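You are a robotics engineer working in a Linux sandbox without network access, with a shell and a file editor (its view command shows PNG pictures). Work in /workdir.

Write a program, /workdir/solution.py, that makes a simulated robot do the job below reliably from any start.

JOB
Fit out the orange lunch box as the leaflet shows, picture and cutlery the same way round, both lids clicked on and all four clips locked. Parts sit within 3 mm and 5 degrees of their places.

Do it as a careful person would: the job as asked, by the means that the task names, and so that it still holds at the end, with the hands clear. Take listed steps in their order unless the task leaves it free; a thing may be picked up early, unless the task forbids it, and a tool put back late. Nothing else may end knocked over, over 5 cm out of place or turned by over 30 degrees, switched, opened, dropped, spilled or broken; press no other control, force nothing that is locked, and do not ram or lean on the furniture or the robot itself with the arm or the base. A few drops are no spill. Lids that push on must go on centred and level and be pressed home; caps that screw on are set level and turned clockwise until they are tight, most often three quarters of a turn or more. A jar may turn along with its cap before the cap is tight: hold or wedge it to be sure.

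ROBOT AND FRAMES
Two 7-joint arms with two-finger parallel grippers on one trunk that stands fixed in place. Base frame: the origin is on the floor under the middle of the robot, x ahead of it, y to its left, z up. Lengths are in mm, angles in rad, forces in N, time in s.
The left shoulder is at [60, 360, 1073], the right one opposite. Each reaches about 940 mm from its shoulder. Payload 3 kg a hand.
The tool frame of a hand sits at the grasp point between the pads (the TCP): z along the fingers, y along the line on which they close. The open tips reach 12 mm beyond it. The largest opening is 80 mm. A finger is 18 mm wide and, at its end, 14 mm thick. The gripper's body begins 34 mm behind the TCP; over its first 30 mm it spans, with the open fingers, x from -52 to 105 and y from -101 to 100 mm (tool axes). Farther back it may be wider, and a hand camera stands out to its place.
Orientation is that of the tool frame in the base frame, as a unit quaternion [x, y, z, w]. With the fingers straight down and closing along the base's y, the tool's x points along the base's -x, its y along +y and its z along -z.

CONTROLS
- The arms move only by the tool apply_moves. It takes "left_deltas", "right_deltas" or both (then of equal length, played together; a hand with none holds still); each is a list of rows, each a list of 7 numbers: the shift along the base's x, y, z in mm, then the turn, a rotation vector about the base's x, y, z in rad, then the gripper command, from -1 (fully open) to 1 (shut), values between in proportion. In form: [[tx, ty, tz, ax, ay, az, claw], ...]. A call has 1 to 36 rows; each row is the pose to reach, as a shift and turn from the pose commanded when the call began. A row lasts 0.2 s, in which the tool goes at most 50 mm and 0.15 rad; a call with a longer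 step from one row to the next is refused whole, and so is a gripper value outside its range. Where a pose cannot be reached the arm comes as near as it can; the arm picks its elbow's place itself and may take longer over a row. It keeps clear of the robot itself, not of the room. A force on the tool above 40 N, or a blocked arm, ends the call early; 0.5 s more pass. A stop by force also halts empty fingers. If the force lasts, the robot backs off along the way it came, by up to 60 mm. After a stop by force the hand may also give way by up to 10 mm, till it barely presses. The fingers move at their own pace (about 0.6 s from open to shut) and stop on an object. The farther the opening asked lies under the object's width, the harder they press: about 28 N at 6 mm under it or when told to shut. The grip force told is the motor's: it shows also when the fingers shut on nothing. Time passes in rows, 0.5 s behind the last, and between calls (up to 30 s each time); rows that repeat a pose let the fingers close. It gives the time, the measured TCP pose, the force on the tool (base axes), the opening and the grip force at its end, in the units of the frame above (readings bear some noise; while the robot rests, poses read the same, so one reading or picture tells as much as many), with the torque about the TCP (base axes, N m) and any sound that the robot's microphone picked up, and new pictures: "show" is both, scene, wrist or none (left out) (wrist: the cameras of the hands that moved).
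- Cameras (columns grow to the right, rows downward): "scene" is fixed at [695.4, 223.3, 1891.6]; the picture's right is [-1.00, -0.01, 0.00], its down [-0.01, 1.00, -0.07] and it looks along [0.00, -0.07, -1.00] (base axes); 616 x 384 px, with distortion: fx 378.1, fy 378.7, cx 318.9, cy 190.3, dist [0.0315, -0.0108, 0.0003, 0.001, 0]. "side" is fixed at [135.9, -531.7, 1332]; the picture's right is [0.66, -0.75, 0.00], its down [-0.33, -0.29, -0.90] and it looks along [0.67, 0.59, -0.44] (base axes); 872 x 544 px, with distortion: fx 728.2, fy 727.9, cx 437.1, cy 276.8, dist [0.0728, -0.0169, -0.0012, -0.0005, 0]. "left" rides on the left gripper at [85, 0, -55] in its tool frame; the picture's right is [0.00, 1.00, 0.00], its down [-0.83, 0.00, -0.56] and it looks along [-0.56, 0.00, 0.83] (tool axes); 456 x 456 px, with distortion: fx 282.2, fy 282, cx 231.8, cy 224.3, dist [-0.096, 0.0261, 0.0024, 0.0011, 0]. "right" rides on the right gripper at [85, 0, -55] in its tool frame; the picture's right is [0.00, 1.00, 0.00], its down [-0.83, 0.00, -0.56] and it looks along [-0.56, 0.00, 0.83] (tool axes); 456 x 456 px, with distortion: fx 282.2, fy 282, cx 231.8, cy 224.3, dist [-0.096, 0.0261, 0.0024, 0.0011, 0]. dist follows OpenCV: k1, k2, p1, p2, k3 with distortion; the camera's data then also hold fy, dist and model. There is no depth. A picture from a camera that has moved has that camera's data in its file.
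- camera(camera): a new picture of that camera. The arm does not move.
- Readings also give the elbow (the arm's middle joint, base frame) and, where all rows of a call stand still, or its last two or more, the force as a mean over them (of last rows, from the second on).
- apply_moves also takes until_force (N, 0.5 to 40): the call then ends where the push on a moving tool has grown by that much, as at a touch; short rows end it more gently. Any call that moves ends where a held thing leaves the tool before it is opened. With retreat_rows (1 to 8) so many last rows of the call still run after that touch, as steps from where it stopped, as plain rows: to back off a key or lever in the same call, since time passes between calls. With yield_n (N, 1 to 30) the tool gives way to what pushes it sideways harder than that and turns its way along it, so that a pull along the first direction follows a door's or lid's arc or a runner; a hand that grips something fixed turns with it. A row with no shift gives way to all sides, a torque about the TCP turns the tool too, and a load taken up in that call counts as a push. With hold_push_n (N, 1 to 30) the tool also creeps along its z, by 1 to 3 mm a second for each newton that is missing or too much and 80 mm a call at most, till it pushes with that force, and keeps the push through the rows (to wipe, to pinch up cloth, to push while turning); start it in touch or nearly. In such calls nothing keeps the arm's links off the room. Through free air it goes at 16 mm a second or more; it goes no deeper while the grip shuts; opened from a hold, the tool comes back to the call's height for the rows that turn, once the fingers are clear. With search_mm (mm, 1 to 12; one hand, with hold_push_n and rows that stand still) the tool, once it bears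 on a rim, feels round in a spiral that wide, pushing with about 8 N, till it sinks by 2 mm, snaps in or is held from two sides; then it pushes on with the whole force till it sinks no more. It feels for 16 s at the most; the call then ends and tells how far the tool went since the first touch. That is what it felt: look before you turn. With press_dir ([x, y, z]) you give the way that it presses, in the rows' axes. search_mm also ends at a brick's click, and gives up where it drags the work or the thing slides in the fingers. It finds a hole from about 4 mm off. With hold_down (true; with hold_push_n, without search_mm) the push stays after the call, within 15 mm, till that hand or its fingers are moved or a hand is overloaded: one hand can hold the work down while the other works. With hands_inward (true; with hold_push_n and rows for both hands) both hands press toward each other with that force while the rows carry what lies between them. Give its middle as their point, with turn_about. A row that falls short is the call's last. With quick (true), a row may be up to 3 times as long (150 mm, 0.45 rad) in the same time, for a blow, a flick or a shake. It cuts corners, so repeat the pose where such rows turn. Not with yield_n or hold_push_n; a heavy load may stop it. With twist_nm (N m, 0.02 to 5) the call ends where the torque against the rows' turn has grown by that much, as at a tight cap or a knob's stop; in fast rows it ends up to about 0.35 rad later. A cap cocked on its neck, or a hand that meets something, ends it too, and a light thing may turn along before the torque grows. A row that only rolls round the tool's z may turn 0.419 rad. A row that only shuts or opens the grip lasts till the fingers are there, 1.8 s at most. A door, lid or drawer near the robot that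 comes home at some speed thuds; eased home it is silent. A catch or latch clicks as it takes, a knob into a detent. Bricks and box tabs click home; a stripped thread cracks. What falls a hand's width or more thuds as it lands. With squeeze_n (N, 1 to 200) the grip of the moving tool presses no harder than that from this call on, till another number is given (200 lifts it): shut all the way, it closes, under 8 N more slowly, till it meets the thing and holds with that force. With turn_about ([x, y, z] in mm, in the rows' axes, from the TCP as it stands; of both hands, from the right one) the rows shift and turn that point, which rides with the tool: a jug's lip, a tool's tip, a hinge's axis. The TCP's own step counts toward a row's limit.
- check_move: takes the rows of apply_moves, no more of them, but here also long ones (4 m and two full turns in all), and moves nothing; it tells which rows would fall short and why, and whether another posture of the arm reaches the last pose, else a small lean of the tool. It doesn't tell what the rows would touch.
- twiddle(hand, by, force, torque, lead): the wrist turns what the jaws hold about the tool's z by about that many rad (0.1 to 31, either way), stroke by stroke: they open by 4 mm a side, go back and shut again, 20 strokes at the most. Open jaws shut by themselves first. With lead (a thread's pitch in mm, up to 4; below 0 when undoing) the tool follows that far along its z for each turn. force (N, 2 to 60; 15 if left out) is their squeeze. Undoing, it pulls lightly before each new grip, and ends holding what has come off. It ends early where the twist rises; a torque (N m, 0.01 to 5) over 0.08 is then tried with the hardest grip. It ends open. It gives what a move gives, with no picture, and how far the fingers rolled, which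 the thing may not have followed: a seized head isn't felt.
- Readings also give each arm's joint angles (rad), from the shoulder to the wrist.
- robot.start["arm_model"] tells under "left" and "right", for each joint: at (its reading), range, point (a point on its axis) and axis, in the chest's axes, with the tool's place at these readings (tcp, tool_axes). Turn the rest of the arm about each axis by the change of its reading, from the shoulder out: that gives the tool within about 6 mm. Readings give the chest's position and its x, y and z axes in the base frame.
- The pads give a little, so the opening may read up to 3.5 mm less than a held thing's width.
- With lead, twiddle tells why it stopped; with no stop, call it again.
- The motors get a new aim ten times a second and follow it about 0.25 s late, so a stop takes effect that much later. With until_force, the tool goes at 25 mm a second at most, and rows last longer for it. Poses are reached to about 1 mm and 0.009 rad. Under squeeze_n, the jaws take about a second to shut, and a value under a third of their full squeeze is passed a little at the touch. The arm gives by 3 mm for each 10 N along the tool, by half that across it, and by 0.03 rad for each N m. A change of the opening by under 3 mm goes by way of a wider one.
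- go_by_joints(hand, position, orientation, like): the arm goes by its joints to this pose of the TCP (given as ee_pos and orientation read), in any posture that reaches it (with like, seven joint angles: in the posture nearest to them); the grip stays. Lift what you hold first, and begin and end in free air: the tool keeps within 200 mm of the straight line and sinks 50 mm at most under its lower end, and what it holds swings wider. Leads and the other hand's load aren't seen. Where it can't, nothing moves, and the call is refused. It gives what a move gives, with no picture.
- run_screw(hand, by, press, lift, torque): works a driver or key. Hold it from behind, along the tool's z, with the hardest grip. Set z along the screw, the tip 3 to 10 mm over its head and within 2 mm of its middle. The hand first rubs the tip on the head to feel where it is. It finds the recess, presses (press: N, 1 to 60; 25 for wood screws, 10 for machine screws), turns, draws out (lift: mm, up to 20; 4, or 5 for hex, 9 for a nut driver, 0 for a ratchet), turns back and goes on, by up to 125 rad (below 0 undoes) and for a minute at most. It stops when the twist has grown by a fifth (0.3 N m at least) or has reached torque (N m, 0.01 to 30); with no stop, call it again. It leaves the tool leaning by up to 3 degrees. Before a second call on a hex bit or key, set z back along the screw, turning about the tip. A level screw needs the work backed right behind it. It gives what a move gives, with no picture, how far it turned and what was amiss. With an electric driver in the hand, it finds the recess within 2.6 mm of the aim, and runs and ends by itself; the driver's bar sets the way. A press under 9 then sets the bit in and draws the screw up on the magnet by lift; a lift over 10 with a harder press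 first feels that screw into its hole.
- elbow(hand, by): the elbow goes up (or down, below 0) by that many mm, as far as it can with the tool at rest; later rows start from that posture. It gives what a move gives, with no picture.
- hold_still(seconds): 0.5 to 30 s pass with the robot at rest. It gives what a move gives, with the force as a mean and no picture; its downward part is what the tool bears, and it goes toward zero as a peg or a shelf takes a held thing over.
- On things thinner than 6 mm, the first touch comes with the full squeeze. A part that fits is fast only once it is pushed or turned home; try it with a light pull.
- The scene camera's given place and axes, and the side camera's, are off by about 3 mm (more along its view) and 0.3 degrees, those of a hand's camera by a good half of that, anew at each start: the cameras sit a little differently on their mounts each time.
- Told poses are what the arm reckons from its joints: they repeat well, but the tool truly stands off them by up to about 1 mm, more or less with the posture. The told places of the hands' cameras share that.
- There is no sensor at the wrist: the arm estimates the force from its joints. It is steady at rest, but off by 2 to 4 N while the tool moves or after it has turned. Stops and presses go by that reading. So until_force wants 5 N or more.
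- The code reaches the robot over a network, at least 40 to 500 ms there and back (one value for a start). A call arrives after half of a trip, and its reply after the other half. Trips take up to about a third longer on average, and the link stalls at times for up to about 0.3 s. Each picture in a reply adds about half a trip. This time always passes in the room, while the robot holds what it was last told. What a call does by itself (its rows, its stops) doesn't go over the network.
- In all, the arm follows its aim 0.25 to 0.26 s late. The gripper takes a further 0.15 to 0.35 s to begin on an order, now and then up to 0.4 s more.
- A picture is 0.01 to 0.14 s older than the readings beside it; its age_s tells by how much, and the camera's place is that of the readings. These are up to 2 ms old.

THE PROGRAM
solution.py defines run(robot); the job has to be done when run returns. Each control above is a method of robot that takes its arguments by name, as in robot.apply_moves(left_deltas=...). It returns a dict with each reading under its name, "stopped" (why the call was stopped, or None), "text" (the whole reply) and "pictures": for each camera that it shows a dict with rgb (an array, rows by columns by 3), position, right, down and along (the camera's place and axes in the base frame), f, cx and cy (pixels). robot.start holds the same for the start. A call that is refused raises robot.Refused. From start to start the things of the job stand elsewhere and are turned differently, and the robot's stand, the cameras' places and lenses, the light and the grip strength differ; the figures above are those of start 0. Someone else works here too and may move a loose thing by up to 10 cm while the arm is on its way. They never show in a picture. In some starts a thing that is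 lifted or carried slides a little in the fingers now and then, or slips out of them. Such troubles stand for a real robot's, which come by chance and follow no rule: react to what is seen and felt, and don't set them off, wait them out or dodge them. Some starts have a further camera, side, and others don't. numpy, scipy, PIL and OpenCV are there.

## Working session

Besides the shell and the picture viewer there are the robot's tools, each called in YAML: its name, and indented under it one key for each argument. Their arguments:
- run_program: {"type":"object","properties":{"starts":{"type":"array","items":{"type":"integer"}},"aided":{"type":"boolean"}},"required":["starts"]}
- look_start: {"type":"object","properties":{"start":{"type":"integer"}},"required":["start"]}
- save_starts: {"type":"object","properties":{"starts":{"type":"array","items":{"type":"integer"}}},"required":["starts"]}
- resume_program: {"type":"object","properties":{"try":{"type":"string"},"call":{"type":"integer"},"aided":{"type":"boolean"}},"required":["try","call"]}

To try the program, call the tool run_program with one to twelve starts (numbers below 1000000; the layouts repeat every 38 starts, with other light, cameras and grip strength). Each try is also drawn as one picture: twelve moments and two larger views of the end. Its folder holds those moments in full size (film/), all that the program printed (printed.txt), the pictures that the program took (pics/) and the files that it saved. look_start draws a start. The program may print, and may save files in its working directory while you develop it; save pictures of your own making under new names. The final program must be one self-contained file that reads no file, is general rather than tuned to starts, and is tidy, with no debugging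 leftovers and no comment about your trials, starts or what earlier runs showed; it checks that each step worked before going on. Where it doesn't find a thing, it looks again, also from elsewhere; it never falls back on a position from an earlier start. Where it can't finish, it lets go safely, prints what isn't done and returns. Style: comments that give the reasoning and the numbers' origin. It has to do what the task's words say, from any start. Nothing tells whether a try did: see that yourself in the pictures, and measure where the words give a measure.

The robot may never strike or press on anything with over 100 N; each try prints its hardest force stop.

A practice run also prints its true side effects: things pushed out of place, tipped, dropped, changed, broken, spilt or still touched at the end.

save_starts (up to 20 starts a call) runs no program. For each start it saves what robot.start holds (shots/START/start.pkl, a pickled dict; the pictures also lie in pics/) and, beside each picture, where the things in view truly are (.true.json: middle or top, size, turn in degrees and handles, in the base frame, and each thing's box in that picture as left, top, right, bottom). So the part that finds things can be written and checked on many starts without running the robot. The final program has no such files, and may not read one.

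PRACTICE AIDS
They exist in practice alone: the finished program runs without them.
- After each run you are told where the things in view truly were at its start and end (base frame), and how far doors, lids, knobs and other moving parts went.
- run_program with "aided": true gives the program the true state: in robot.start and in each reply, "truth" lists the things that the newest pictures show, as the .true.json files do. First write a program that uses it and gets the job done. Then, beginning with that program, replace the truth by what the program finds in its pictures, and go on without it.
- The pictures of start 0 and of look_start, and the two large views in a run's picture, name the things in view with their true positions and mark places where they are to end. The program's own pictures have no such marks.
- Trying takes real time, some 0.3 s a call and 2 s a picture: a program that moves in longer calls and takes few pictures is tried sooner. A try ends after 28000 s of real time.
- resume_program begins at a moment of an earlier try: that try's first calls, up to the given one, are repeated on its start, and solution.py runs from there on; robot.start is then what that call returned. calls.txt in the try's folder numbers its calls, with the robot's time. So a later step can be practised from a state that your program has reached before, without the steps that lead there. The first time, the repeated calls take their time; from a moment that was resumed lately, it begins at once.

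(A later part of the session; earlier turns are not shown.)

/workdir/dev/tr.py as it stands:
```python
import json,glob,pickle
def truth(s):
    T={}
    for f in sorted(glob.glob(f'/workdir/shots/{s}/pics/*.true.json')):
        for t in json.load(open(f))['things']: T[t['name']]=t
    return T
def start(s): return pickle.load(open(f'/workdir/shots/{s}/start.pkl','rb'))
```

run_program:
  starts: [68,69,70,71,72,73,74,75,76,77]
  aided: true

```text
start 68: the program ran to its end; ended at 393 s after 254 calls; force stops 0; side effects: none; picture: runs/042_start68/film.png
truly, at the start (base frame, mm): lunch box divider middle [680.0, -75.0, 791.0], turned -90.0 degrees; pickle tub middle [716.0, -353.0, 776.0], turned 73.0 degrees; small spoon middle [647.0, -200.0, 784.0], turned -90.0 degrees; small fork middle [605.0, -200.0, 783.0], turned -90.0 degrees; pickle tub lid middle [721.0, -240.0, 775.0], turned -90.0 degrees; balloon lunch box lid middle [675.0, 335.0, 799.0], turned -90.0 degrees; purple lunch box left end clip middle [695.0, -530.0, 932.0], turned to -0.0 degrees (shut 0.0, open 110.0); orange lunch box right end clip middle [675.0, 222.0, 805.0], turned to 110.0 degrees (shut 0.0, open 110.0); orange lunch box near side clip middle [600.0, 335.0, 805.0], turned to 110.0 degrees (shut 0.0, open 110.0); orange lunch box middle [685.0, 85.0, 794.0], turned -90.0 degrees; lunch box work board middle [665.0, 85.0, 779.0], turned -90.0 degrees; orange lunch box far side clip middle [750.0, 335.0, 805.0], turned to 110.0 degrees (shut 0.0, open 110.0); purple lunch box near side clip middle [636.0, -633.0, 932.0], turned to -0.0 degrees (shut 0.0, open 110.0); purple lunch box lid middle [700.0, -630.0, 941.0], turned -87.0 degrees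; purple lunch box middle [700.0, -630.0, 915.0], turned -87.0 degrees; lunch box leaflet middle [879.0, 99.0, 893.0], turned -90.0 degrees
truly, at the end (base frame, mm): lunch box divider middle [684.0, 56.0, 794.0], turned -91.0 degrees; pickle tub middle [684.0, 21.0, 788.0], turned 90.0 degrees; small spoon middle [705.0, 109.0, 792.0], turned -90.0 degrees; small fork middle [666.0, 111.0, 791.0], turned -91.0 degrees; pickle tub lid middle [684.0, 20.0, 807.0], turned -91.0 degrees; balloon lunch box lid middle [685.0, 74.0, 820.0], turned -90.0 degrees; purple lunch box near side clip middle [636.0, -633.0, 932.0], turned to -0.0 degrees (shut 0.0, open 110.0); purple lunch box left end clip middle [695.0, -530.0, 932.0], turned to -0.0 degrees (shut 0.0, open 110.0); purple lunch box lid middle [700.0, -630.0, 941.0], turned -87.0 degrees; purple lunch box middle [700.0, -630.0, 915.0], turned -87.0 degrees
truly, parts that move: purple lunch box left end clip turns from 0 (shut) to 110 (open) degrees: -0 at the start, -0 to -0 on the way, -0 at the end; orange lunch box right end clip turns from 0 (shut) to 110 (open) degrees: 110 at the start, 0.2 to 110 on the way, 0.2 at the end; orange lunch box near side clip turns from 0 (shut) to 110 (open) degrees: 110 at the start, 0.2 to 110 on the way, 0.3 at the end; orange lunch box far side clip turns from 0 (shut) to 110 (open) degrees: 110 at the start, 0.2 to 110 on the way, 0.3 at the end; purple lunch box near side clip turns from 0 (shut) to 110 (open) degrees: -0 at the start, -0 to -0 on the way, -0 at the end; pink lunch box right end clip turns from 0 (shut) to 110 (open) degrees: -0 at the start, -0 to -0 on the way, -0 at the end; purple lunch box far side clip turns from 0 (shut) to 110 (open) degrees: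 -0 at the start, -0 to -0 on the way, -0 at the end; right bench cupboard door turns from 0 (shut) to 108 (open) degrees: 0 at the start, 0 to 0 on the way, 0 at the end
The lunch box is fitted out and locked.

start 69: the program ran to its end; ended at 389 s after 259 calls; force stops 0; side effects: none; picture: runs/042_start69/film.png
truly, at the start (base frame, mm): lunch box divider middle [680.0, 25.0, 791.0], turned -90.0 degrees; pickle tub middle [816.0, -100.0, 776.0], turned -25.0 degrees; small spoon middle [647.0, -100.0, 784.0], turned -90.0 degrees; small fork middle [605.0, -100.0, 783.0], turned -90.0 degrees; pickle tub lid middle [763.0, -256.0, 766.0], turned 166.0 degrees; balloon lunch box lid middle [675.0, 435.0, 799.0], turned -90.0 degrees; purple lunch box left end clip middle [695.0, -430.0, 932.0], turned to -0.0 degrees (shut 0.0, open 110.0); purple lunch box lid middle [700.0, -530.0, 941.0], turned -87.0 degrees; purple lunch box middle [700.0, -530.0, 915.0], turned -87.0 degrees; orange lunch box right end clip middle [675.0, 322.0, 805.0], turned to 110.0 degrees (shut 0.0, open 110.0); orange lunch box middle [685.0, 185.0, 794.0], turned -90.0 degrees; lunch box work board middle [665.0, 185.0, 779.0], turned -90.0 degrees; orange lunch box near side clip middle [600.0, 435.0, 805.0], turned to 110.0 degrees (shut 0.0, open 110.0); lunch box leaflet middle [879.0, 199.0, 893.0], turned -90.0 degrees; orange lunch box far side clip middle [750.0, 435.0, 805.0], turned to 110.0 degrees (shut 0.0, open 110.0); polythene bag middle [915.0, -301.0, 773.0], its own corners [[918.0, -221.0, 785.0], [969.0, -333.0, 774.0], [930.0, -374.0, 760.0], [956.0, -258.0, 772.0]], 53% lying open
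truly, at the end (base frame, mm): lunch box divider middle [688.0, 167.0, 794.0], turned -90.0 degrees; pickle tub middle [686.0, 132.0, 788.0], turned 90.0 degrees; small spoon middle [706.0, 221.0, 792.0], turned -89.0 degrees; small fork middle [667.0, 221.0, 791.0], turned -90.0 degrees; pickle tub lid middle [686.0, 132.0, 807.0], turned 90.0 degrees; balloon lunch box lid middle [686.0, 186.0, 820.0], turned -90.0 degrees; purple lunch box near side clip middle [636.0, -533.0, 932.0], turned to -0.0 degrees (shut 0.0, open 110.0); purple lunch box left end clip middle [695.0, -430.0, 932.0], turned to -0.0 degrees (shut 0.0, open 110.0); purple lunch box lid middle [700.0, -530.0, 941.0], turned -87.0 degrees; purple lunch box middle [700.0, -530.0, 915.0], turned -87.0 degrees; purple lunch box right end clip middle [705.0, -630.0, 932.0], turned to -0.0 degrees (shut 0.0, open 110.0); orange lunch box left end clip middle [687.0, 290.0, 812.0], turned to 0.2 degrees (shut 0.0, open 110.0); orange lunch box near side clip middle [621.0, 186.0, 811.0], turned to 0.3 degrees (shut 0.0, open 110.0); lunch box work board middle [665.0, 185.0, 779.0], turned -90.0 degrees
truly, parts that move: purple lunch box left end clip turns from 0 (shut) to 110 (open) degrees: -0 at the start, -0 to -0 on the way, -0 at the end; orange lunch box right end clip turns from 0 (shut) to 110 (open) degrees: 110 at the start, 0.2 to 110 on the way, 0.2 at the end; orange lunch box near side clip turns from 0 (shut) to 110 (open) degrees: 110 at the start, 0.3 to 110 on the way, 0.3 at the end; orange lunch box far side clip turns from 0 (shut) to 110 (open) degrees: 110 at the start, 0.2 to 110 on the way, 0.4 at the end; orange lunch box left end clip turns from 0 (shut) to 110 (open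) degrees: 110 at the start, 0.2 to 110 on the way, 0.2 at the end; right bench cupboard door turns from 0 (shut) to 108 (open) degrees: 0 at the start, 0 to 0 on the way, 0 at the end; pink lunch box right end clip turns from 0 (shut) to 110 (open) degrees: -0 at the start, -0 to -0 on the way, -0 at the end; white basket handle turns from 0 (shut) to 180 (open) degrees: -0 at the start, -0 to -0 on the way, -0 at the end
The lunch box is fitted out and locked.

start 70: the program ran to its end; ended at 385 s after 247 calls; force stops 0; side effects: none; picture: runs/042_start70/film.png
truly, at the start (base frame, mm): lunch box divider middle [680.0, -25.0, 791.0], turned -90.0 degrees; pickle tub middle [721.0, -100.0, 785.0], turned -90.0 degrees; small spoon middle [647.0, -150.0, 784.0], turned -90.0 degrees; small fork middle [605.0, -150.0, 783.0], turned -90.0 degrees; pickle tub lid middle [803.0, -182.0, 769.0], turned -87.0 degrees; balloon lunch box lid middle [675.0, 385.0, 799.0], turned -90.0 degrees; purple lunch box left end clip middle [695.0, -480.0, 932.0], turned to -0.0 degrees (shut 0.0, open 110.0); purple lunch box lid middle [700.0, -580.0, 941.0], turned -87.0 degrees; orange lunch box middle [685.0, 135.0, 794.0], turned -90.0 degrees; orange lunch box right end clip middle [675.0, 271.0, 805.0], turned to 110.0 degrees (shut 0.0, open 110.0); purple lunch box middle [700.0, -580.0, 915.0], turned -87.0 degrees; lunch box leaflet middle [879.0, 149.0, 893.0], turned -90.0 degrees; purple lunch box far side clip middle [764.0, -577.0, 932.0], turned to -0.0 degrees (shut 0.0, open 110.0); lunch box work board middle [665.0, 135.0, 779.0], turned -90.0 degrees; orange lunch box near side clip middle [600.0, 385.0, 805.0], turned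 to 110.0 degrees (shut 0.0, open 110.0); orange lunch box far side clip middle [750.0, 385.0, 805.0], turned to 110.0 degrees (shut 0.0, open 110.0)
truly, at the end (base frame, mm): lunch box divider middle [686.0, 108.0, 794.0], turned -90.0 degrees; pickle tub middle [684.0, 73.0, 788.0], turned -89.0 degrees; small spoon middle [704.0, 163.0, 792.0], turned -90.0 degrees; small fork middle [664.0, 162.0, 791.0], turned -90.0 degrees; pickle tub lid middle [684.0, 73.0, 807.0], turned -90.0 degrees; balloon lunch box lid middle [685.0, 126.0, 820.0], turned -89.0 degrees; purple lunch box near side clip middle [635.0, -584.0, 932.0], turned to -0.0 degrees (shut 0.0, open 110.0); purple lunch box left end clip middle [695.0, -480.0, 932.0], turned to -0.0 degrees (shut 0.0, open 110.0); purple lunch box lid middle [700.0, -580.0, 941.0], turned -87.0 degrees; purple lunch box middle [700.0, -580.0, 915.0], turned -87.0 degrees; purple lunch box right end clip middle [705.0, -681.0, 932.0], turned to -0.0 degrees (shut 0.0, open 110.0); purple lunch box far side clip middle [764.0, -577.0, 932.0], turned to -0.0 degrees (shut 0.0, open 110.0); orange lunch box left end clip middle [684.0, 231.0, 812.0], turned to 0.2 degrees (shut 0.0, open 110.0); orange lunch box near side clip middle [619.0, 125.0, 811.0], turned to 0.4 degrees (shut 0.0, open 110.0)
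truly, parts that move: purple lunch box left end clip turns from 0 (shut) to 110 (open) degrees: -0 at the start, -0 to -0 on the way, -0 at the end; orange lunch box right end clip turns from 0 (shut) to 110 (open) degrees: 110 at the start, 0.2 to 110 on the way, 0.2 at the end; purple lunch box far side clip turns from 0 (shut) to 110 (open) degrees: -0 at the start, -0 to -0 on the way, -0 at the end; orange lunch box near side clip turns from 0 (shut) to 110 (open) degrees: 110 at the start, 0.1 to 110 on the way, 0.4 at the end; orange lunch box far side clip turns from 0 (shut) to 110 (open) degrees: 110 at the start, 0.1 to 110 on the way, 0.3 at the end; pink lunch box right end clip turns from 0 (shut) to 110 (open) degrees: -0 at the start, -0 to -0 on the way, -0 at the end; right bench cupboard door turns from 0 (shut) to 108 (open) degrees: 0 at the start, 0 to 0 on the way, 0 at the end; orange lunch box left end clip turns from 0 (shut) to 110 (open) degrees: 110 at the start, 0.2 to 110 on the way, 0.2 at the end
the fingers met something over the tub lid
The lunch box is fitted out and locked.

start 71: the program ran to its end; ended at 454 s after 300 calls; force stops 0; side effects: none; picture: runs/042_start71/film.png
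truly, at the start (base frame, mm): lunch box divider middle [780.0, 75.0, 791.0], turned -90.0 degrees; pickle tub middle [791.0, -176.0, 781.0], turned 45.0 degrees; small spoon middle [747.0, -50.0, 784.0], turned -90.0 degrees; small fork middle [705.0, -50.0, 783.0], turned -90.0 degrees; pickle tub lid middle [894.0, -98.0, 771.0], turned -157.0 degrees; balloon lunch box lid middle [775.0, 485.0, 799.0], turned -90.0 degrees; purple lunch box left end clip middle [795.0, -380.0, 932.0], turned to -0.0 degrees (shut 0.0, open 110.0); purple lunch box near side clip middle [736.0, -483.0, 932.0], turned to -0.0 degrees (shut 0.0, open 110.0); purple lunch box lid middle [800.0, -480.0, 941.0], turned -87.0 degrees; purple lunch box middle [800.0, -480.0, 915.0], turned -87.0 degrees; purple lunch box far side clip middle [864.0, -477.0, 932.0], turned to -0.0 degrees (shut 0.0, open 110.0); orange lunch box near side clip middle [700.0, 485.0, 805.0], turned to 110.0 degrees (shut 0.0, open 110.0); orange lunch box right end clip middle [775.0, 372.0, 805.0], turned to 110.0 degrees (shut 0.0, open 110.0); orange lunch box middle [785.0, 235.0, 794.0], turned -90.0 degrees; lunch box work board middle [765.0, 235.0, 779.0], turned -90.0 degrees
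truly, at the end (base frame, mm): lunch box divider middle [784.0, 218.0, 794.0], turned -90.0 degrees; pickle tub middle [783.0, 183.0, 788.0], turned 91.0 degrees; small spoon middle [803.0, 272.0, 792.0], turned -89.0 degrees; small fork middle [763.0, 271.0, 791.0], turned -89.0 degrees; pickle tub lid middle [784.0, 183.0, 807.0], turned 91.0 degrees; balloon lunch box lid middle [783.0, 235.0, 820.0], turned -89.0 degrees; purple lunch box near side clip middle [736.0, -483.0, 932.0], turned to -0.0 degrees (shut 0.0, open 110.0); purple lunch box lid middle [800.0, -480.0, 941.0], turned -87.0 degrees; purple lunch box left end clip middle [795.0, -380.0, 932.0], turned to -0.0 degrees (shut 0.0, open 110.0); purple lunch box middle [800.0, -480.0, 915.0], turned -87.0 degrees; orange lunch box near side clip middle [718.0, 235.0, 811.0], turned to 0.3 degrees (shut 0.0, open 110.0)
truly, parts that move: purple lunch box left end clip turns from 0 (shut) to 110 (open) degrees: -0 at the start, -0 to -0 on the way, -0 at the end; purple lunch box near side clip turns from 0 (shut) to 110 (open) degrees: -0 at the start, -0 to -0 on the way, -0 at the end; purple lunch box far side clip turns from 0 (shut) to 110 (open) degrees: -0 at the start, -0 to -0 on the way, -0 at the end; orange lunch box near side clip turns from 0 (shut) to 110 (open) degrees: 110 at the start, 0.2 to 110 on the way, 0.3 at the end; orange lunch box right end clip turns from 0 (shut) to 110 (open) degrees: 110 at the start, 0.2 to 110 on the way, 0.2 at the end; orange lunch box far side clip turns from 0 (shut) to 110 (open) degrees: 110 at the start, 0.2 to 110 on the way, 0.3 at the end; orange lunch box left end clip turns from 0 (shut) to 110 (open) degrees: 110 at the start, 0.2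 to 110 on the way, 0.2 at the end; pink lunch box near side clip turns from 0 (shut) to 110 (open) degrees: -0 at the start, -0 to -0 on the way, -0 at the end
The lunch box is fitted out and locked.

start 72: the program ran to its end; ended at 543 s after 300 calls; force stops 0; side effects: none; picture: runs/042_start72/film.png
truly, at the start (base frame, mm): lunch box divider middle [780.0, 25.0, 791.0], turned -90.0 degrees; pickle tub middle [821.0, -50.0, 785.0], turned -90.0 degrees; small spoon middle [747.0, -100.0, 784.0], turned -90.0 degrees; small fork middle [705.0, -100.0, 783.0], turned -90.0 degrees; pickle tub lid middle [867.0, -171.0, 775.0], turned -109.0 degrees; balloon lunch box lid middle [775.0, 435.0, 799.0], turned -90.0 degrees; purple lunch box left end clip middle [795.0, -430.0, 932.0], turned to -0.0 degrees (shut 0.0, open 110.0); orange lunch box right end clip middle [775.0, 322.0, 805.0], turned to 110.0 degrees (shut 0.0, open 110.0); orange lunch box middle [785.0, 185.0, 794.0], turned -90.0 degrees; lunch box work board middle [765.0, 185.0, 779.0], turned -90.0 degrees; purple lunch box near side clip middle [736.0, -533.0, 932.0], turned to -0.0 degrees (shut 0.0, open 110.0); orange lunch box near side clip middle [700.0, 435.0, 805.0], turned to 110.0 degrees (shut 0.0, open 110.0); purple lunch box lid middle [800.0, -530.0, 941.0], turned -87.0 degrees; purple lunch box middle [800.0, -530.0, 915.0], turned -87.0 degrees; orange lunch box far side clip middle [850.0, 435.0, 805.0], turned to 110.0 degrees (shut 0.0, open 110.0)
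truly, at the end (base frame, mm): lunch box divider middle [786.0, 162.0, 794.0], turned -88.0 degrees; pickle tub middle [786.0, 126.0, 788.0], turned 90.0 degrees; small spoon middle [803.0, 216.0, 792.0], turned -89.0 degrees; small fork middle [764.0, 216.0, 791.0], turned -89.0 degrees; pickle tub lid middle [786.0, 126.0, 806.0], turned -88.0 degrees; balloon lunch box lid middle [784.0, 179.0, 820.0], turned -89.0 degrees; purple lunch box near side clip middle [736.0, -533.0, 932.0], turned to -0.0 degrees (shut 0.0, open 110.0); purple lunch box left end clip middle [795.0, -430.0, 932.0], turned to -0.0 degrees (shut 0.0, open 110.0); purple lunch box lid middle [800.0, -530.0, 941.0], turned -87.0 degrees; purple lunch box middle [800.0, -530.0, 915.0], turned -87.0 degrees
truly, parts that move: purple lunch box left end clip turns from 0 (shut) to 110 (open) degrees: -0 at the start, -0 to -0 on the way, -0 at the end; orange lunch box right end clip turns from 0 (shut) to 110 (open) degrees: 110 at the start, 0.2 to 110 on the way, 0.2 at the end; purple lunch box near side clip turns from 0 (shut) to 110 (open) degrees: -0 at the start, -0 to -0 on the way, -0 at the end; orange lunch box near side clip turns from 0 (shut) to 110 (open) degrees: 110 at the start, 0.2 to 110 on the way, 0.3 at the end; orange lunch box far side clip turns from 0 (shut) to 110 (open) degrees: 110 at the start, 0.2 to 110 on the way, 0.3 at the end; orange lunch box left end clip turns from 0 (shut) to 110 (open) degrees: 110 at the start, 0.2 to 110 on the way, 0.2 at the end; pink lunch box near side clip turns from 0 (shut) to 110 (open) degrees: -0 at the start, -0 to -0 on the way, -0 at the end; right bench cupboard door turns from 0 (shut) to 108 (open) degrees: 0 at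 the start, 0 to 0 on the way, 0 at the end
The lunch box is fitted out and locked.

start 73: the program ran to its end; ended at 488 s after 283 calls; force stops 0; side effects: none; picture: runs/042_start73/film.png
truly, at the start (base frame, mm): lunch box divider middle [780.0, 75.0, 791.0], turned -90.0 degrees; pickle tub middle [889.0, -10.0, 782.0], turned 76.0 degrees; small spoon middle [747.0, -50.0, 784.0], turned -90.0 degrees; small fork middle [705.0, -50.0, 783.0], turned -90.0 degrees; pickle tub lid middle [855.0, -124.0, 775.0], turned 48.0 degrees; balloon lunch box lid middle [775.0, 485.0, 799.0], turned -90.0 degrees; purple lunch box left end clip middle [795.0, -380.0, 932.0], turned to -0.0 degrees (shut 0.0, open 110.0); purple lunch box near side clip middle [735.0, -484.0, 932.0], turned to -0.0 degrees (shut 0.0, open 110.0); purple lunch box lid middle [800.0, -480.0, 941.0], turned -87.0 degrees; orange lunch box right end clip middle [775.0, 371.0, 805.0], turned to 110.0 degrees (shut 0.0, open 110.0); orange lunch box near side clip middle [700.0, 485.0, 805.0], turned to 110.0 degrees (shut 0.0, open 110.0); purple lunch box middle [800.0, -480.0, 915.0], turned -87.0 degrees; orange lunch box middle [785.0, 235.0, 794.0], turned -90.0 degrees; lunch box work board middle [765.0, 235.0, 779.0], turned -90.0 degrees; purple lunch box far side clip middle [864.0, -477.0, 932.0], turned to -0.0 degrees (shut 0.0, open 110.0)
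truly, at the end (base frame, mm): lunch box divider middle [785.0, 206.0, 794.0], turned -90.0 degrees; pickle tub middle [785.0, 172.0, 788.0], turned 90.0 degrees; small spoon middle [805.0, 262.0, 792.0], turned -90.0 degrees; small fork middle [765.0, 261.0, 791.0], turned -90.0 degrees; pickle tub lid middle [785.0, 171.0, 807.0], turned 89.0 degrees; balloon lunch box lid middle [785.0, 224.0, 820.0], turned -90.0 degrees; purple lunch box near side clip middle [735.0, -484.0, 932.0], turned to -0.0 degrees (shut 0.0, open 110.0); purple lunch box lid middle [800.0, -480.0, 941.0], turned -87.0 degrees; purple lunch box left end clip middle [795.0, -380.0, 932.0], turned to -0.0 degrees (shut 0.0, open 110.0); purple lunch box middle [800.0, -480.0, 915.0], turned -87.0 degrees; orange lunch box near side clip middle [719.0, 223.0, 811.0], turned to 0.4 degrees (shut 0.0, open 110.0)
truly, parts that move: purple lunch box left end clip turns from 0 (shut) to 110 (open) degrees: -0 at the start, -0 to -0 on the way, -0 at the end; purple lunch box near side clip turns from 0 (shut) to 110 (open) degrees: -0 at the start, -0 to -0 on the way, -0 at the end; orange lunch box right end clip turns from 0 (shut) to 110 (open) degrees: 110 at the start, 0.2 to 110 on the way, 0.3 at the end; orange lunch box near side clip turns from 0 (shut) to 110 (open) degrees: 110 at the start, 0.3 to 110 on the way, 0.4 at the end; purple lunch box far side clip turns from 0 (shut) to 110 (open) degrees: -0 at the start, -0 to -0 on the way, -0 at the end; orange lunch box far side clip turns from 0 (shut) to 110 (open) degrees: 110 at the start, 0.2 to 110 on the way, 0.3 at the end; orange lunch box left end clip turns from 0 (shut) to 110 (open) degrees: 110 at the start, 0.2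 to 110 on the way, 0.2 at the end; pink lunch box near side clip turns from 0 (shut) to 110 (open) degrees: -0 at the start, -0 to -0 on the way, -0 at the end
The lunch box is fitted out and locked.

start 74: the program ran to its end; ended at 436 s after 250 calls; force stops 0; side effects: none; picture: runs/042_start74/film.png
truly, at the start (base frame, mm): lunch box divider middle [730.0, 25.0, 791.0], turned -90.0 degrees; pickle tub middle [771.0, -50.0, 785.0], turned -90.0 degrees; small spoon middle [697.0, -100.0, 784.0], turned -90.0 degrees; small fork middle [655.0, -100.0, 783.0], turned -90.0 degrees; pickle tub lid middle [779.0, -194.0, 775.0], turned -119.0 degrees; balloon lunch box lid middle [725.0, 435.0, 799.0], turned -90.0 degrees; orange lunch box middle [735.0, 185.0, 794.0], turned -90.0 degrees; orange lunch box right end clip middle [725.0, 321.0, 805.0], turned to 110.0 degrees (shut 0.0, open 110.0); lunch box work board middle [715.0, 185.0, 779.0], turned -90.0 degrees; orange lunch box near side clip middle [650.0, 435.0, 805.0], turned to 110.0 degrees (shut 0.0, open 110.0); lunch box leaflet middle [929.0, 199.0, 893.0], turned -90.0 degrees; purple lunch box left end clip middle [745.0, -430.0, 932.0], turned to -0.0 degrees (shut 0.0, open 110.0); orange lunch box far side clip middle [800.0, 435.0, 805.0], turned to 110.0 degrees (shut 0.0, open 110.0); purple lunch box near side clip middle [685.0, -534.0, 932.0], turned to -0.0 degrees (shut 0.0, open 110.0); orange lunch box left end clip middle [725.0, 548.0, 805.0], turned to 110.0 degrees (shut 0.0, open 110.0); purple lunch box lid middle [750.0, -530.0, 941.0], turned -87.0 degrees
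truly, at the end (base frame, mm): lunch box divider middle [733.0, 160.0, 794.0], turned -91.0 degrees; pickle tub middle [732.0, 125.0, 788.0], turned 89.0 degrees; small spoon middle [754.0, 214.0, 792.0], turned -91.0 degrees; small fork middle [714.0, 215.0, 791.0], turned -90.0 degrees; pickle tub lid middle [732.0, 125.0, 806.0], turned -91.0 degrees; balloon lunch box lid middle [733.0, 178.0, 820.0], turned -91.0 degrees; purple lunch box near side clip middle [685.0, -534.0, 932.0], turned to -0.0 degrees (shut 0.0, open 110.0); purple lunch box left end clip middle [745.0, -430.0, 932.0], turned to -0.0 degrees (shut 0.0, open 110.0); purple lunch box lid middle [750.0, -530.0, 941.0], turned -87.0 degrees; purple lunch box middle [750.0, -530.0, 915.0], turned -87.0 degrees; orange lunch box left end clip middle [734.0, 283.0, 812.0], turned to 0.2 degrees (shut 0.0, open 110.0); orange lunch box near side clip middle [668.0, 179.0, 811.0], turned to 0.3 degrees (shut 0.0, open 110.0)
truly, parts that move: orange lunch box right end clip turns from 0 (shut) to 110 (open) degrees: 110 at the start, 0.2 to 110 on the way, 0.2 at the end; orange lunch box near side clip turns from 0 (shut) to 110 (open) degrees: 110 at the start, 0.2 to 110 on the way, 0.3 at the end; purple lunch box left end clip turns from 0 (shut) to 110 (open) degrees: -0 at the start, -0 to -0 on the way, -0 at the end; orange lunch box far side clip turns from 0 (shut) to 110 (open) degrees: 110 at the start, 0.2 to 110 on the way, 0.3 at the end; purple lunch box near side clip turns from 0 (shut) to 110 (open) degrees: -0 at the start, -0 to -0 on the way, -0 at the end; orange lunch box left end clip turns from 0 (shut) to 110 (open) degrees: 110 at the start, 0.2 to 110 on the way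, 0.2 at the end; pink lunch box right end clip turns from 0 (shut) to 110 (open) degrees: -0 at the start, -0 to -0 on the way, -0 at the end; right bench cupboard door turns from 0 (shut) to 108 (open) degrees: 0 at the start, 0 to 0 on the way, 0 at the end
The lunch box is fitted out and locked.

start 75: the program ran to its end; ended at 489 s after 299 calls; force stops 0; side effects: none; picture: runs/042_start75/film.png
truly, at the start (base frame, mm): lunch box divider middle [780.0, -25.0, 791.0], turned -90.0 degrees; pickle tub middle [893.0, -204.0, 781.0], turned -171.0 degrees; small spoon middle [747.0, -150.0, 784.0], turned -90.0 degrees; small fork middle [705.0, -150.0, 783.0], turned -90.0 degrees; pickle tub lid middle [803.0, -241.0, 775.0], turned -177.0 degrees; balloon lunch box lid middle [775.0, 385.0, 799.0], turned -90.0 degrees; orange lunch box right end clip middle [775.0, 271.0, 805.0], turned to 110.0 degrees (shut 0.0, open 110.0); orange lunch box near side clip middle [700.0, 385.0, 805.0], turned to 110.0 degrees (shut 0.0, open 110.0); purple lunch box left end clip middle [795.0, -480.0, 932.0], turned to -0.0 degrees (shut 0.0, open 110.0); orange lunch box middle [785.0, 135.0, 794.0], turned -90.0 degrees; lunch box work board middle [765.0, 135.0, 779.0], turned -90.0 degrees; purple lunch box near side clip middle [735.0, -584.0, 932.0], turned to -0.0 degrees (shut 0.0, open 110.0)
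truly, at the end (base frame, mm): lunch box divider middle [787.0, 100.0, 794.0], turned -90.0 degrees; pickle tub middle [785.0, 65.0, 788.0], turned -90.0 degrees; small spoon middle [806.0, 155.0, 792.0], turned -90.0 degrees; small fork middle [766.0, 156.0, 791.0], turned -90.0 degrees; pickle tub lid middle [785.0, 65.0, 807.0], turned 90.0 degrees; balloon lunch box lid middle [786.0, 118.0, 820.0], turned -89.0 degrees; purple lunch box near side clip middle [735.0, -584.0, 932.0], turned to -0.0 degrees (shut 0.0, open 110.0); purple lunch box left end clip middle [795.0, -480.0, 932.0], turned to -0.0 degrees (shut 0.0, open 110.0); purple lunch box lid middle [800.0, -580.0, 941.0], turned -87.0 degrees; purple lunch box middle [800.0, -580.0, 915.0], turned -87.0 degrees
truly, parts that move: orange lunch box right end clip turns from 0 (shut) to 110 (open) degrees: 110 at the start, 0.2 to 110 on the way, 0.2 at the end; orange lunch box near side clip turns from 0 (shut) to 110 (open) degrees: 110 at the start, 0.2 to 110 on the way, 0.3 at the end; purple lunch box left end clip turns from 0 (shut) to 110 (open) degrees: -0 at the start, -0 to -0 on the way, -0 at the end; purple lunch box near side clip turns from 0 (shut) to 110 (open) degrees: -0 at the start, -0 to -0 on the way, -0 at the end; orange lunch box far side clip turns from 0 (shut) to 110 (open) degrees: 110 at the start, 0.3 to 110 on the way, 0.3 at the end; pink lunch box right end clip turns from 0 (shut) to 110 (open) degrees: -0 at the start, -0 to -0 on the way, -0 at the end; orange lunch box left end clip turns from 0 (shut) to 110 (open) degrees: 110 at the start, 0.2 to 110 on the way, 0.2 at the end; right bench cupboard door turns from 0 (shut) to 108 (open) degrees: 0 at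 the start, 0 to 0 on the way, 0 at the end
The lunch box is fitted out and locked.

start 76: the program ran to its end; ended at 473 s after 278 calls; force stops 0; side effects: none; picture: runs/042_start76/film.png
truly, at the start (base frame, mm): lunch box divider middle [780.0, 25.0, 791.0], turned -90.0 degrees; pickle tub middle [807.0, -265.0, 776.0], turned -58.0 degrees; small spoon middle [747.0, -100.0, 784.0], turned -90.0 degrees; small fork middle [705.0, -100.0, 783.0], turned -90.0 degrees; pickle tub lid middle [854.0, -112.0, 775.0], turned 171.0 degrees; balloon lunch box lid middle [775.0, 435.0, 799.0], turned -90.0 degrees; orange lunch box near side clip middle [700.0, 435.0, 805.0], turned to 110.0 degrees (shut 0.0, open 110.0); orange lunch box right end clip middle [775.0, 321.0, 805.0], turned to 110.0 degrees (shut 0.0, open 110.0); purple lunch box left end clip middle [795.0, -430.0, 932.0], turned to -0.0 degrees (shut 0.0, open 110.0); lunch box work board middle [765.0, 185.0, 779.0], turned -90.0 degrees; orange lunch box middle [785.0, 185.0, 794.0], turned -90.0 degrees; orange lunch box far side clip middle [850.0, 435.0, 805.0], turned to 110.0 degrees (shut 0.0, open 110.0); orange lunch box left end clip middle [775.0, 548.0, 805.0], turned to 110.0 degrees (shut 0.0, open 110.0); purple lunch box near side clip middle [735.0, -534.0, 932.0], turned to -0.0 degrees (shut 0.0, open 110.0); purple lunch box lid middle [800.0, -530.0, 941.0], turned -87.0 degrees
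truly, at the end (base frame, mm): lunch box divider middle [785.0, 157.0, 794.0], turned -91.0 degrees; pickle tub middle [783.0, 121.0, 788.0], turned 90.0 degrees; small spoon middle [804.0, 210.0, 792.0], turned -90.0 degrees; small fork middle [765.0, 212.0, 791.0], turned -90.0 degrees; pickle tub lid middle [783.0, 121.0, 807.0], turned -90.0 degrees; balloon lunch box lid middle [784.0, 175.0, 820.0], turned -90.0 degrees; purple lunch box near side clip middle [735.0, -534.0, 932.0], turned to -0.0 degrees (shut 0.0, open 110.0); purple lunch box left end clip middle [795.0, -430.0, 932.0], turned to -0.0 degrees (shut 0.0, open 110.0); purple lunch box lid middle [800.0, -530.0, 941.0], turned -87.0 degrees; purple lunch box middle [800.0, -530.0, 915.0], turned -87.0 degrees
truly, parts that move: orange lunch box near side clip turns from 0 (shut) to 110 (open) degrees: 110 at the start, 0.3 to 110 on the way, 0.3 at the end; orange lunch box right end clip turns from 0 (shut) to 110 (open) degrees: 110 at the start, 0.2 to 110 on the way, 0.2 at the end; purple lunch box left end clip turns from 0 (shut) to 110 (open) degrees: -0 at the start, -0 to -0 on the way, -0 at the end; orange lunch box far side clip turns from 0 (shut) to 110 (open) degrees: 110 at the start, 0.3 to 110 on the way, 0.4 at the end; orange lunch box left end clip turns from 0 (shut) to 110 (open) degrees: 110 at the start, 0.2 to 110 on the way, 0.2 at the end; purple lunch box near side clip turns from 0 (shut) to 110 (open) degrees: -0 at the start, -0 to -0 on the way, -0 at the end; pink lunch box right end clip turns from 0 (shut) to 110 (open) degrees: -0 at the start, -0 to -0 on the way, -0 at the end; right bench cupboard door turns from 0 (shut) to 108 (open) degrees: 0 at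 the start, 0 to 0 on the way, 0 at the end
The lunch box is fitted out and locked.

start 77: the program ran to its end; ended at 380 s after 249 calls; force stops 0; side effects: none; picture: runs/042_start77/film.png
truly, at the start (base frame, mm): lunch box divider middle [680.0, 125.0, 791.0], turned -90.0 degrees; pickle tub middle [812.0, -22.0, 776.0], turned -180.0 degrees; small spoon middle [647.0, 0.0, 784.0], turned -90.0 degrees; small fork middle [605.0, 0.0, 783.0], turned -90.0 degrees; pickle tub lid middle [650.0, -142.0, 766.0], turned -169.0 degrees; balloon lunch box lid middle [675.0, 535.0, 799.0], turned -90.0 degrees; purple lunch box left end clip middle [695.0, -330.0, 932.0], turned to -0.0 degrees (shut 0.0, open 110.0); purple lunch box lid middle [700.0, -430.0, 941.0], turned -87.0 degrees; purple lunch box near side clip middle [635.0, -434.0, 932.0], turned to -0.0 degrees (shut 0.0, open 110.0); purple lunch box middle [700.0, -430.0, 915.0], turned -87.0 degrees; purple lunch box far side clip middle [764.0, -427.0, 932.0], turned to -0.0 degrees (shut 0.0, open 110.0); orange lunch box middle [685.0, 285.0, 794.0], turned -90.0 degrees; lunch box work board middle [665.0, 285.0, 779.0], turned -90.0 degrees; orange lunch box right end clip middle [675.0, 421.0, 805.0], turned to 110.0 degrees (shut 0.0, open 110.0); orange lunch box near side clip middle [600.0, 535.0, 805.0], turned to 110.0 degrees (shut 0.0, open 110.0); polythene bag middle [915.0, -201.0, 773.0], its own corners [[918.0, -121.0, 785.0], [969.0, -234.0, 774.0], [930.0, -274.0, 760.0], [956.0, -158.0, 772.0]], 53% lying open
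truly, at the end (base frame, mm): lunch box divider middle [685.0, 265.0, 794.0], turned -90.0 degrees; pickle tub middle [684.0, 228.0, 788.0], turned -89.0 degrees; small spoon middle [703.0, 319.0, 792.0], turned -90.0 degrees; small fork middle [664.0, 319.0, 791.0], turned -90.0 degrees; pickle tub lid middle [684.0, 229.0, 807.0], turned -89.0 degrees; balloon lunch box lid middle [684.0, 282.0, 820.0], turned -90.0 degrees; purple lunch box near side clip middle [635.0, -434.0, 932.0], turned to -0.0 degrees (shut 0.0, open 110.0); purple lunch box lid middle [700.0, -430.0, 941.0], turned -87.0 degrees; purple lunch box middle [700.0, -430.0, 915.0], turned -87.0 degrees; purple lunch box left end clip middle [695.0, -330.0, 932.0], turned to -0.0 degrees (shut 0.0, open 110.0); orange lunch box near side clip middle [618.0, 282.0, 811.0], turned to 0.3 degrees (shut 0.0, open 110.0); orange lunch box left end clip middle [684.0, 387.0, 812.0], turned to 0.2 degrees (shut 0.0, open 110.0); purple lunch box far side clip middle [764.0, -427.0, 932.0], turned to -0.0 degrees (shut 0.0, open 110.0); lunch box work board middle [665.0, 283.0, 779.0], turned -90.0 degrees; orange lunch box middle [684.0, 282.0, 794.0], turned -90.0 degrees; orange lunch box far side clip middle [749.0, 282.0, 811.0], turned to 0.3 degrees (shut 0.0, open 110.0)
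truly, parts that move: purple lunch box left end clip turns from 0 (shut) to 110 (open) degrees: -0 at the start, -0 to -0 on the way, -0 at the end; purple lunch box near side clip turns from 0 (shut) to 110 (open) degrees: -0 at the start, -0 to -0 on the way, -0 at the end; purple lunch box far side clip turns from 0 (shut) to 110 (open) degrees: -0 at the start, -0 to -0 on the way, -0 at the end; orange lunch box right end clip turns from 0 (shut) to 110 (open) degrees: 110 at the start, 0.2 to 110 on the way, 0.2 at the end; orange lunch box near side clip turns from 0 (shut) to 110 (open) degrees: 110 at the start, 0.3 to 110 on the way, 0.3 at the end; orange lunch box far side clip turns from 0 (shut) to 110 (open) degrees: 110 at the start, 0.2 to 110 on the way, 0.3 at the end; orange lunch box left end clip turns from 0 (shut) to 110 (open) degrees: 110 at the start, 0.2 to 110 on the way, 0.2 at the end; right bench cupboard door turns from 0 (shut) to 108 (open) degrees: 0 at the start, 0 to 0 on the way, 0 at the end
the left arm did not get there: stopped in row 4 (left hand): the held thing left the tool; the commanded pose is now the measured one
The lunch box is fitted out and locked.
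```

```bash
cd /workdir/dev; for n in 68 70 73 75 69; do echo == $n;  ./lg 042_start$n | grep -E "^STEP|LOOK" | sed 's/LOOK \([0-9]*\).*| box//; s/LOOK.*//; s/ t0//g; s/ 79[0-9] / /g; s/STEP //' | awk '{$1=$1} NF && $0!=p {print} /^[0-9]/{p=$0}' | tr '\n' ';' | cut -c1-400; echo; ./lg 042_start$n | grep -B1 -A3 "^PUT tub lid" | sed 's/ e-\?[0-9]* yaw/ yaw/' | cut -c1-120; done; python3 mock.py 0 1 35 37 2>&1 | grep -v locked
```

```text
== 68
685 85 y0;divider;tub;;tub lid;684 75 y0;tub lid;fork;fork;684 74 y0;spoon;684 75 y0;box lid;;684 74 y0;near clip;685 74 y0;far clip;right clip;left clip;

 118.0 r [-0.2 -52.8 51.4] yaw 91.0 [-0.2 -0.5] err [0.1 1.2 2.7] F 1.2 -0.2 4.1 w 74.7 42.2
PUT tub lid short -1.3 [0.1 1.1] []
 119.5 r [-0.3 -53.3 59.9] yaw 91.0 [-0.4 -0.2] err [0 0.7 -0.4] F -1.3 -1.1 -1.6 w 74.7 41.6
 120.9 r [-0.2 -53.2 59.9] yaw 90.5 [-0.4 -0.2] err [0.1 0.5 -0.3] F -0.5 -1.2 -1.8 w 78.3 0.0
 122.3 r [-0.4 -53.4 104.8] yaw 90.5 [-0.3 -0.3] err [0.2 0 -0.4] F -1.5 -2.0 0.1 w 78.3 0.1
== 70
685 135 y0;divider;tub;tub lid;tub lid;684 126 y0;tub lid;fork;683 126 y1;spoon;684 126 y0;box lid;;near clip;685 126 y0;far clip;right clip;left clip;

 204.3 r [0.3 -54.6 51.8] yaw 89.7 [0.5 0.5] err [0.8 0.6 2.7] F -0.7 -0.2 0.9 w 75.0 29.8 TOUCH14
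PUT tub lid short -1.3 [0.8 0.6] []
 205.5 r [-0.2 -55.3 59.7] yaw 89.7 [0.5 0.5] err [-0.5 -0.7 -0.6] F 0.0 0.6 -0.3 w 75.0 30.2
 206.8 r [-0.2 -55.3 59.9] yaw 89.7 [0.6 0.4] err [0 0 0.2] F 0.0 0.5 0.0 w 78.4 0.1
 208.3 r [0.4 -55.8 105.3] yaw 89.7 [0.5 0.5] err [0.2 -0.1 0.6] F -0.9 -2.2 -0.6 w 78.4 0.0
== 73
785 235 y0;divider;tub;tub lid;;786 225 y0;tub lid;fork;785 225 y0;784 225 y1;spoon;785 225 y1;box lid;785 224 y0;near clip;far clip;right clip;left clip;

 239.4 l [0.9 -54.2 52.5] yaw -90.6 [-0.3 -0.2] err [0.7 -0.1 3.4] F 0.2 -1.8 0.6 w 74.9 31.9 TOUCH15
PUT tub lid short -0.6 [0.7 -0.1] []
 240.7 l [0 -53.9 59.8] yaw -90.6 [-0.3 -0.2] err [-0.9 0.3 -0.5] F -1.1 -0.3 -0.1 w 74.9 31.9
 242.2 l [0.2 -53.9 60.] yaw -90.2 [-0.3 -0.2] err [0.2 0 0.2] F -0.5 -0.5 -0.6 w 78.3 0.1
 243.8 l [0.1 -53.8 104.7] yaw -90.2 [-0.3 -0.2] err [0.2 -0.2 -0.1] F 1.1 -2.4 -0.9 w 78.3 0.0
== 75
785 135 y0;divider;tub;tub lid;;785 119 y0;tub lid;fork;spoon;box lid;786 119 y0;near clip;786 118 y0;far clip;right clip;786 119 y0;left clip;786 118 y0;

 214.4 l [-1.7 -54.7 51.9] yaw -90.2 [-0.6 -0.4] err [0.1 0 3.3] F -0.9 -0.5 4.2 w 74.9 28.9 TOUCH15
PUT tub lid short -0.7 [0.1 0.] []
 215.7 l [-1.7 -54.8 59.8] yaw -90.2 [-0.6 -0.4] err [0 -0.1 -0.5] F -0.2 0.9 2.6 w 74.9 28.9
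 217.1 l [-1.6 -54.9 60.8] yaw -90.2 [-0.5 -0.3] err [0.1 -0.1 1.] F 0.9 0.7 2.7 w 78.4 0.0
 218.6 l [-1.9 -54.6 105.1] yaw -90.1 [-0.6 -0.4] err [0.1 -0.2 0.3] F -0.2 1.0 0.5 w 78.5 0.0
== 69
685 185 y0;divider;685 186 y0;tub;tub lid;;686 185 y0;fork;spoon;box lid;686 186 y0;near clip;far clip;right clip;left clip;

 219.6 l [0.9 -53.1 51.1] yaw -90.0 [-0.5 2.4] err [-0.1 -0.5 3.6] F 0.3 0.5 1.2 w 74.9 41.9 TOUCH15
PUT tub lid short -0.4 [-0.2 -0.6] []
 221.0 l [1.3 -52.6 59.7] yaw -89.9 [-0.5 2.4] err [0.4 0.5 -0.6] F 1.3 -0.8 -0.1 w 74.9 42.1
 222.3 l [1.2 -52.7 59.6] yaw -89.9 [-0.5 2.9] err [-0.1 -0.1 -0.1] F -0.4 -0.5 -0.9 w 78.7 0.1
 223.8 l [3.1 -52.4 105.] yaw -89.9 [-0.5 2.9] err [-0.1 -0.2 0.3] F 0.0 -1.1 -0.7 w 79.0 0.0
0 divider 0.7 tub 0.2 tub lid 0.3 fork 0.0 spoon 0.0 box lid 0.4 calls 205 pics 30 9 s
1 divider 1.3 tub 0.3 tub lid 0.4 fork 0.0 spoon 0.0 box lid 0.4 calls 159 pics 26 6 s
35 divider 1.4 tub 0.2 tub lid 0.3 fork 0.1 spoon 0.0 box lid 0.4 calls 198 pics 30 8 s
Not done: right clip, left clip
37 divider 0.9 tub 0.2 tub lid 0.3 fork 0.0 spoon 0.0 box lid 0.3 calls 277 pics 36 10 s
```

```bash
cd /workdir/dev && for n in 68 69 70 71 72 73 74 75 76 77; do echo "== $n"; ./ev 042_start$n | sed 's/;I:divider [0-9.\/]*$//; s/STEP //; s/; the commanded.*//' | tr '\n' '|' | sed "s/\['click'\]/c/g; s/I:tub lid/tl/g; s/I://g; s/put [-0-9.]*;//g" | cut -c1-520; echo; done;  ./lg 042_start70 | grep -B7 "^TROUBLE" | sed 's/| div.*| tlid/tlid/' | cut -c1-170
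```

```text
== 68
divider;put 0.1|tub;tub 1.1/0.6|tub lid;press -0.6 ['snap'];tl 3.9/0.5|tub lid;tl 1.5/0.1|fork;fork 2.2/0.5;tl 0.4/0.1|fork;fork 0.7/0.3;tl 1.1/0.3|spoon;spoon 1.3/0.1;fork 0.9/0.4;tl 0.9/0.5|box lid;press 0.7 ['snap'] near ['pop', 'click', 'snap'] far c right c left c;|

== 69
divider;put 0.0|tub;tub 0.1/0.1|tub lid;press 0.1;tl 0.6/0.3|fork;fork 0.8/0.1;tl 0.7/0.4|spoon;spoon 0.8/0.3;fork 0.7/0.1;tl 0.1/0.2|box lid;press 0.7 near c far c right c left c;|

== 70
divider;put 0.2|tub;tub 0.3/0.3|tub lid;TROUBLE the fingers met something over the tub lid;tub 0.9/0.2|tub lid;press -0.4;tl 6.6/0.2|tub lid;tl 1.1/0.3|fork;fork 0.5/0.5;tl 1.0/0.2|spoon;spoon 0.5/0.2;fork 0.2/0.3;tl 0.6/0.2|box lid;press 0.6 ['snap'] near c far c right c left c;|

== 71
divider;put -0.2|tub;tub 0.1/0.5|tub lid;press 0.1 ['snap'];tl 1.1/0.9|fork;fork 0.8/0.1;tl 1.2/1.0|spoon;spoon 0.5/0.3;fork 0.8/0.1;tl 1.1/0.7|box lid;press 0.5 ['snap'] near ['pop', 'click', 'snap'] far c right c left c;|

== 72
divider;put 0.4|divider;put 0.0|tub;tub 0.9/0.7|tub lid;press 0.1;press -1.0 ['snap'];tl 0.4/0.6|fork;fork 1.1/0.0;tl 0.4/0.6|spoon;spoon 0.2/0.4;fork 1.2/0.0;tl 0.4/0.7|box lid;press 0.9 ['snap'] near ['pop', 'click', 'snap'] far c right c left c;|

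== 73
divider;put 0.0|tub;tub 0.5/0.4|tub lid;press 0.4 ['snap'];tl 3.5/0.4|tub lid;tl 0.2/0.4|fork;fork 1.0/0.1;tl 0.8/0.4|spoon;spoon 1.1/0.3;fork 0.9/0.0;tl 0.2/0.6|box lid;press 0.7 near c far c right c left c;|

== 74
divider;put 0.3|tub;tub 1.4/0.0|tub lid;press 0.1;press -1.1 ['snap'];tl 5.2/0.2|tub lid;tl 0.4/0.1|fork;fork 1.0/0.5;tl 0.5/0.0|spoon;spoon 0.7/0.3;fork 1.2/0.5;tl 0.4/0.0|box lid;press 0.5 ['snap'] near c far c right c left c;|

== 75
divider;put -0.1|tub;tub 0.5/0.1|tub lid;press 0.0 ['snap'];tl 5.3/0.7|tub lid;tl 0.2/0.0|fork;fork 1.0/0.1;tl 0.5/0.2|spoon;spoon 1.1/0.2;fork 1.1/0.2;tl 0.5/0.1|box lid;press 0.7 ['snap'] near c far c right c left c;|

== 76
divider;put 0.1|tub;tub 1.3/0.1|tub lid;press 0.1 ['snap'];tl 7.1/0.0|tub lid;tl 0.4/0.2|fork;fork 1.3/0.1;tl 0.2/0.2|spoon;spoon 0.6/0.2;fork 1.1/0.0;tl 0.6/0.3|box lid;press 0.4 ['snap'] near c far c right c left c;|

== 77
divider;TROUBLE the left arm did not get there: stopped in row 4 (left hand): the held thing left the tool|divider;put -0.3|tub;tub 0.2/0.3|tub lid;press 0.0 ['snap'];tl 0.2/0.9|fork;fork 1.4/0.1;tl 0.4/0.9|spoon;spoon 0.7/0.7;fork 1.2/0.1;tl 0.1/1.0|box lid;press 0.7 ['snap'] near c far c right c left c;|

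 161.3 l [-75.3 -194.9 100.2] e39 yaw -59.9 [0.1 -0.2] err [-0.8 0 -0.3] F 0.4 -1.5 -2.1 w 80.0 0.0
 162.2 l [-74.6 -194.2 100.3] e39 yaw -59.7 [0 -0.2] err [0.7 0.7 0.1] F 1.1 -1.4 -1.8 w 80.0 0.1
 163.2 l [-74.6 -194.2 100.4] e39 yaw -59.7 [0 -0.2] err [0.7 0.7 0.2] F 1.1 -1.4 -1.9 w 80.0 0.1
 LOOK 10 tlid 611 -59 775 y30 t0 | lid 675 385 799 y0 t0 | box 685 135 794 y0 t0
 measure tub lid free 1.00 flat 0.99 seen 1.00 [-73.8 -193.2 0 0 0 -149.6] free-flat [0 -0.2 0.1 -0.6 -0.2 -0.1]
 164.5 l [-73.7 -193.7 44.7] e41 yaw -59.3 [-0.1 0.1] err [0 -0.5 0.2] F -0.3 -2.0 -2.9 w 80.0 0.2
 167.6 l [-73. -193.2 23.3] e40 yaw -59.3 [0 -0.4] err [0.7 0 2.8] F 0.0 -0.4 -0.5 w 80.0 0.0 TOUCH11
TROUBLE the fingers met something over the tub lid
```

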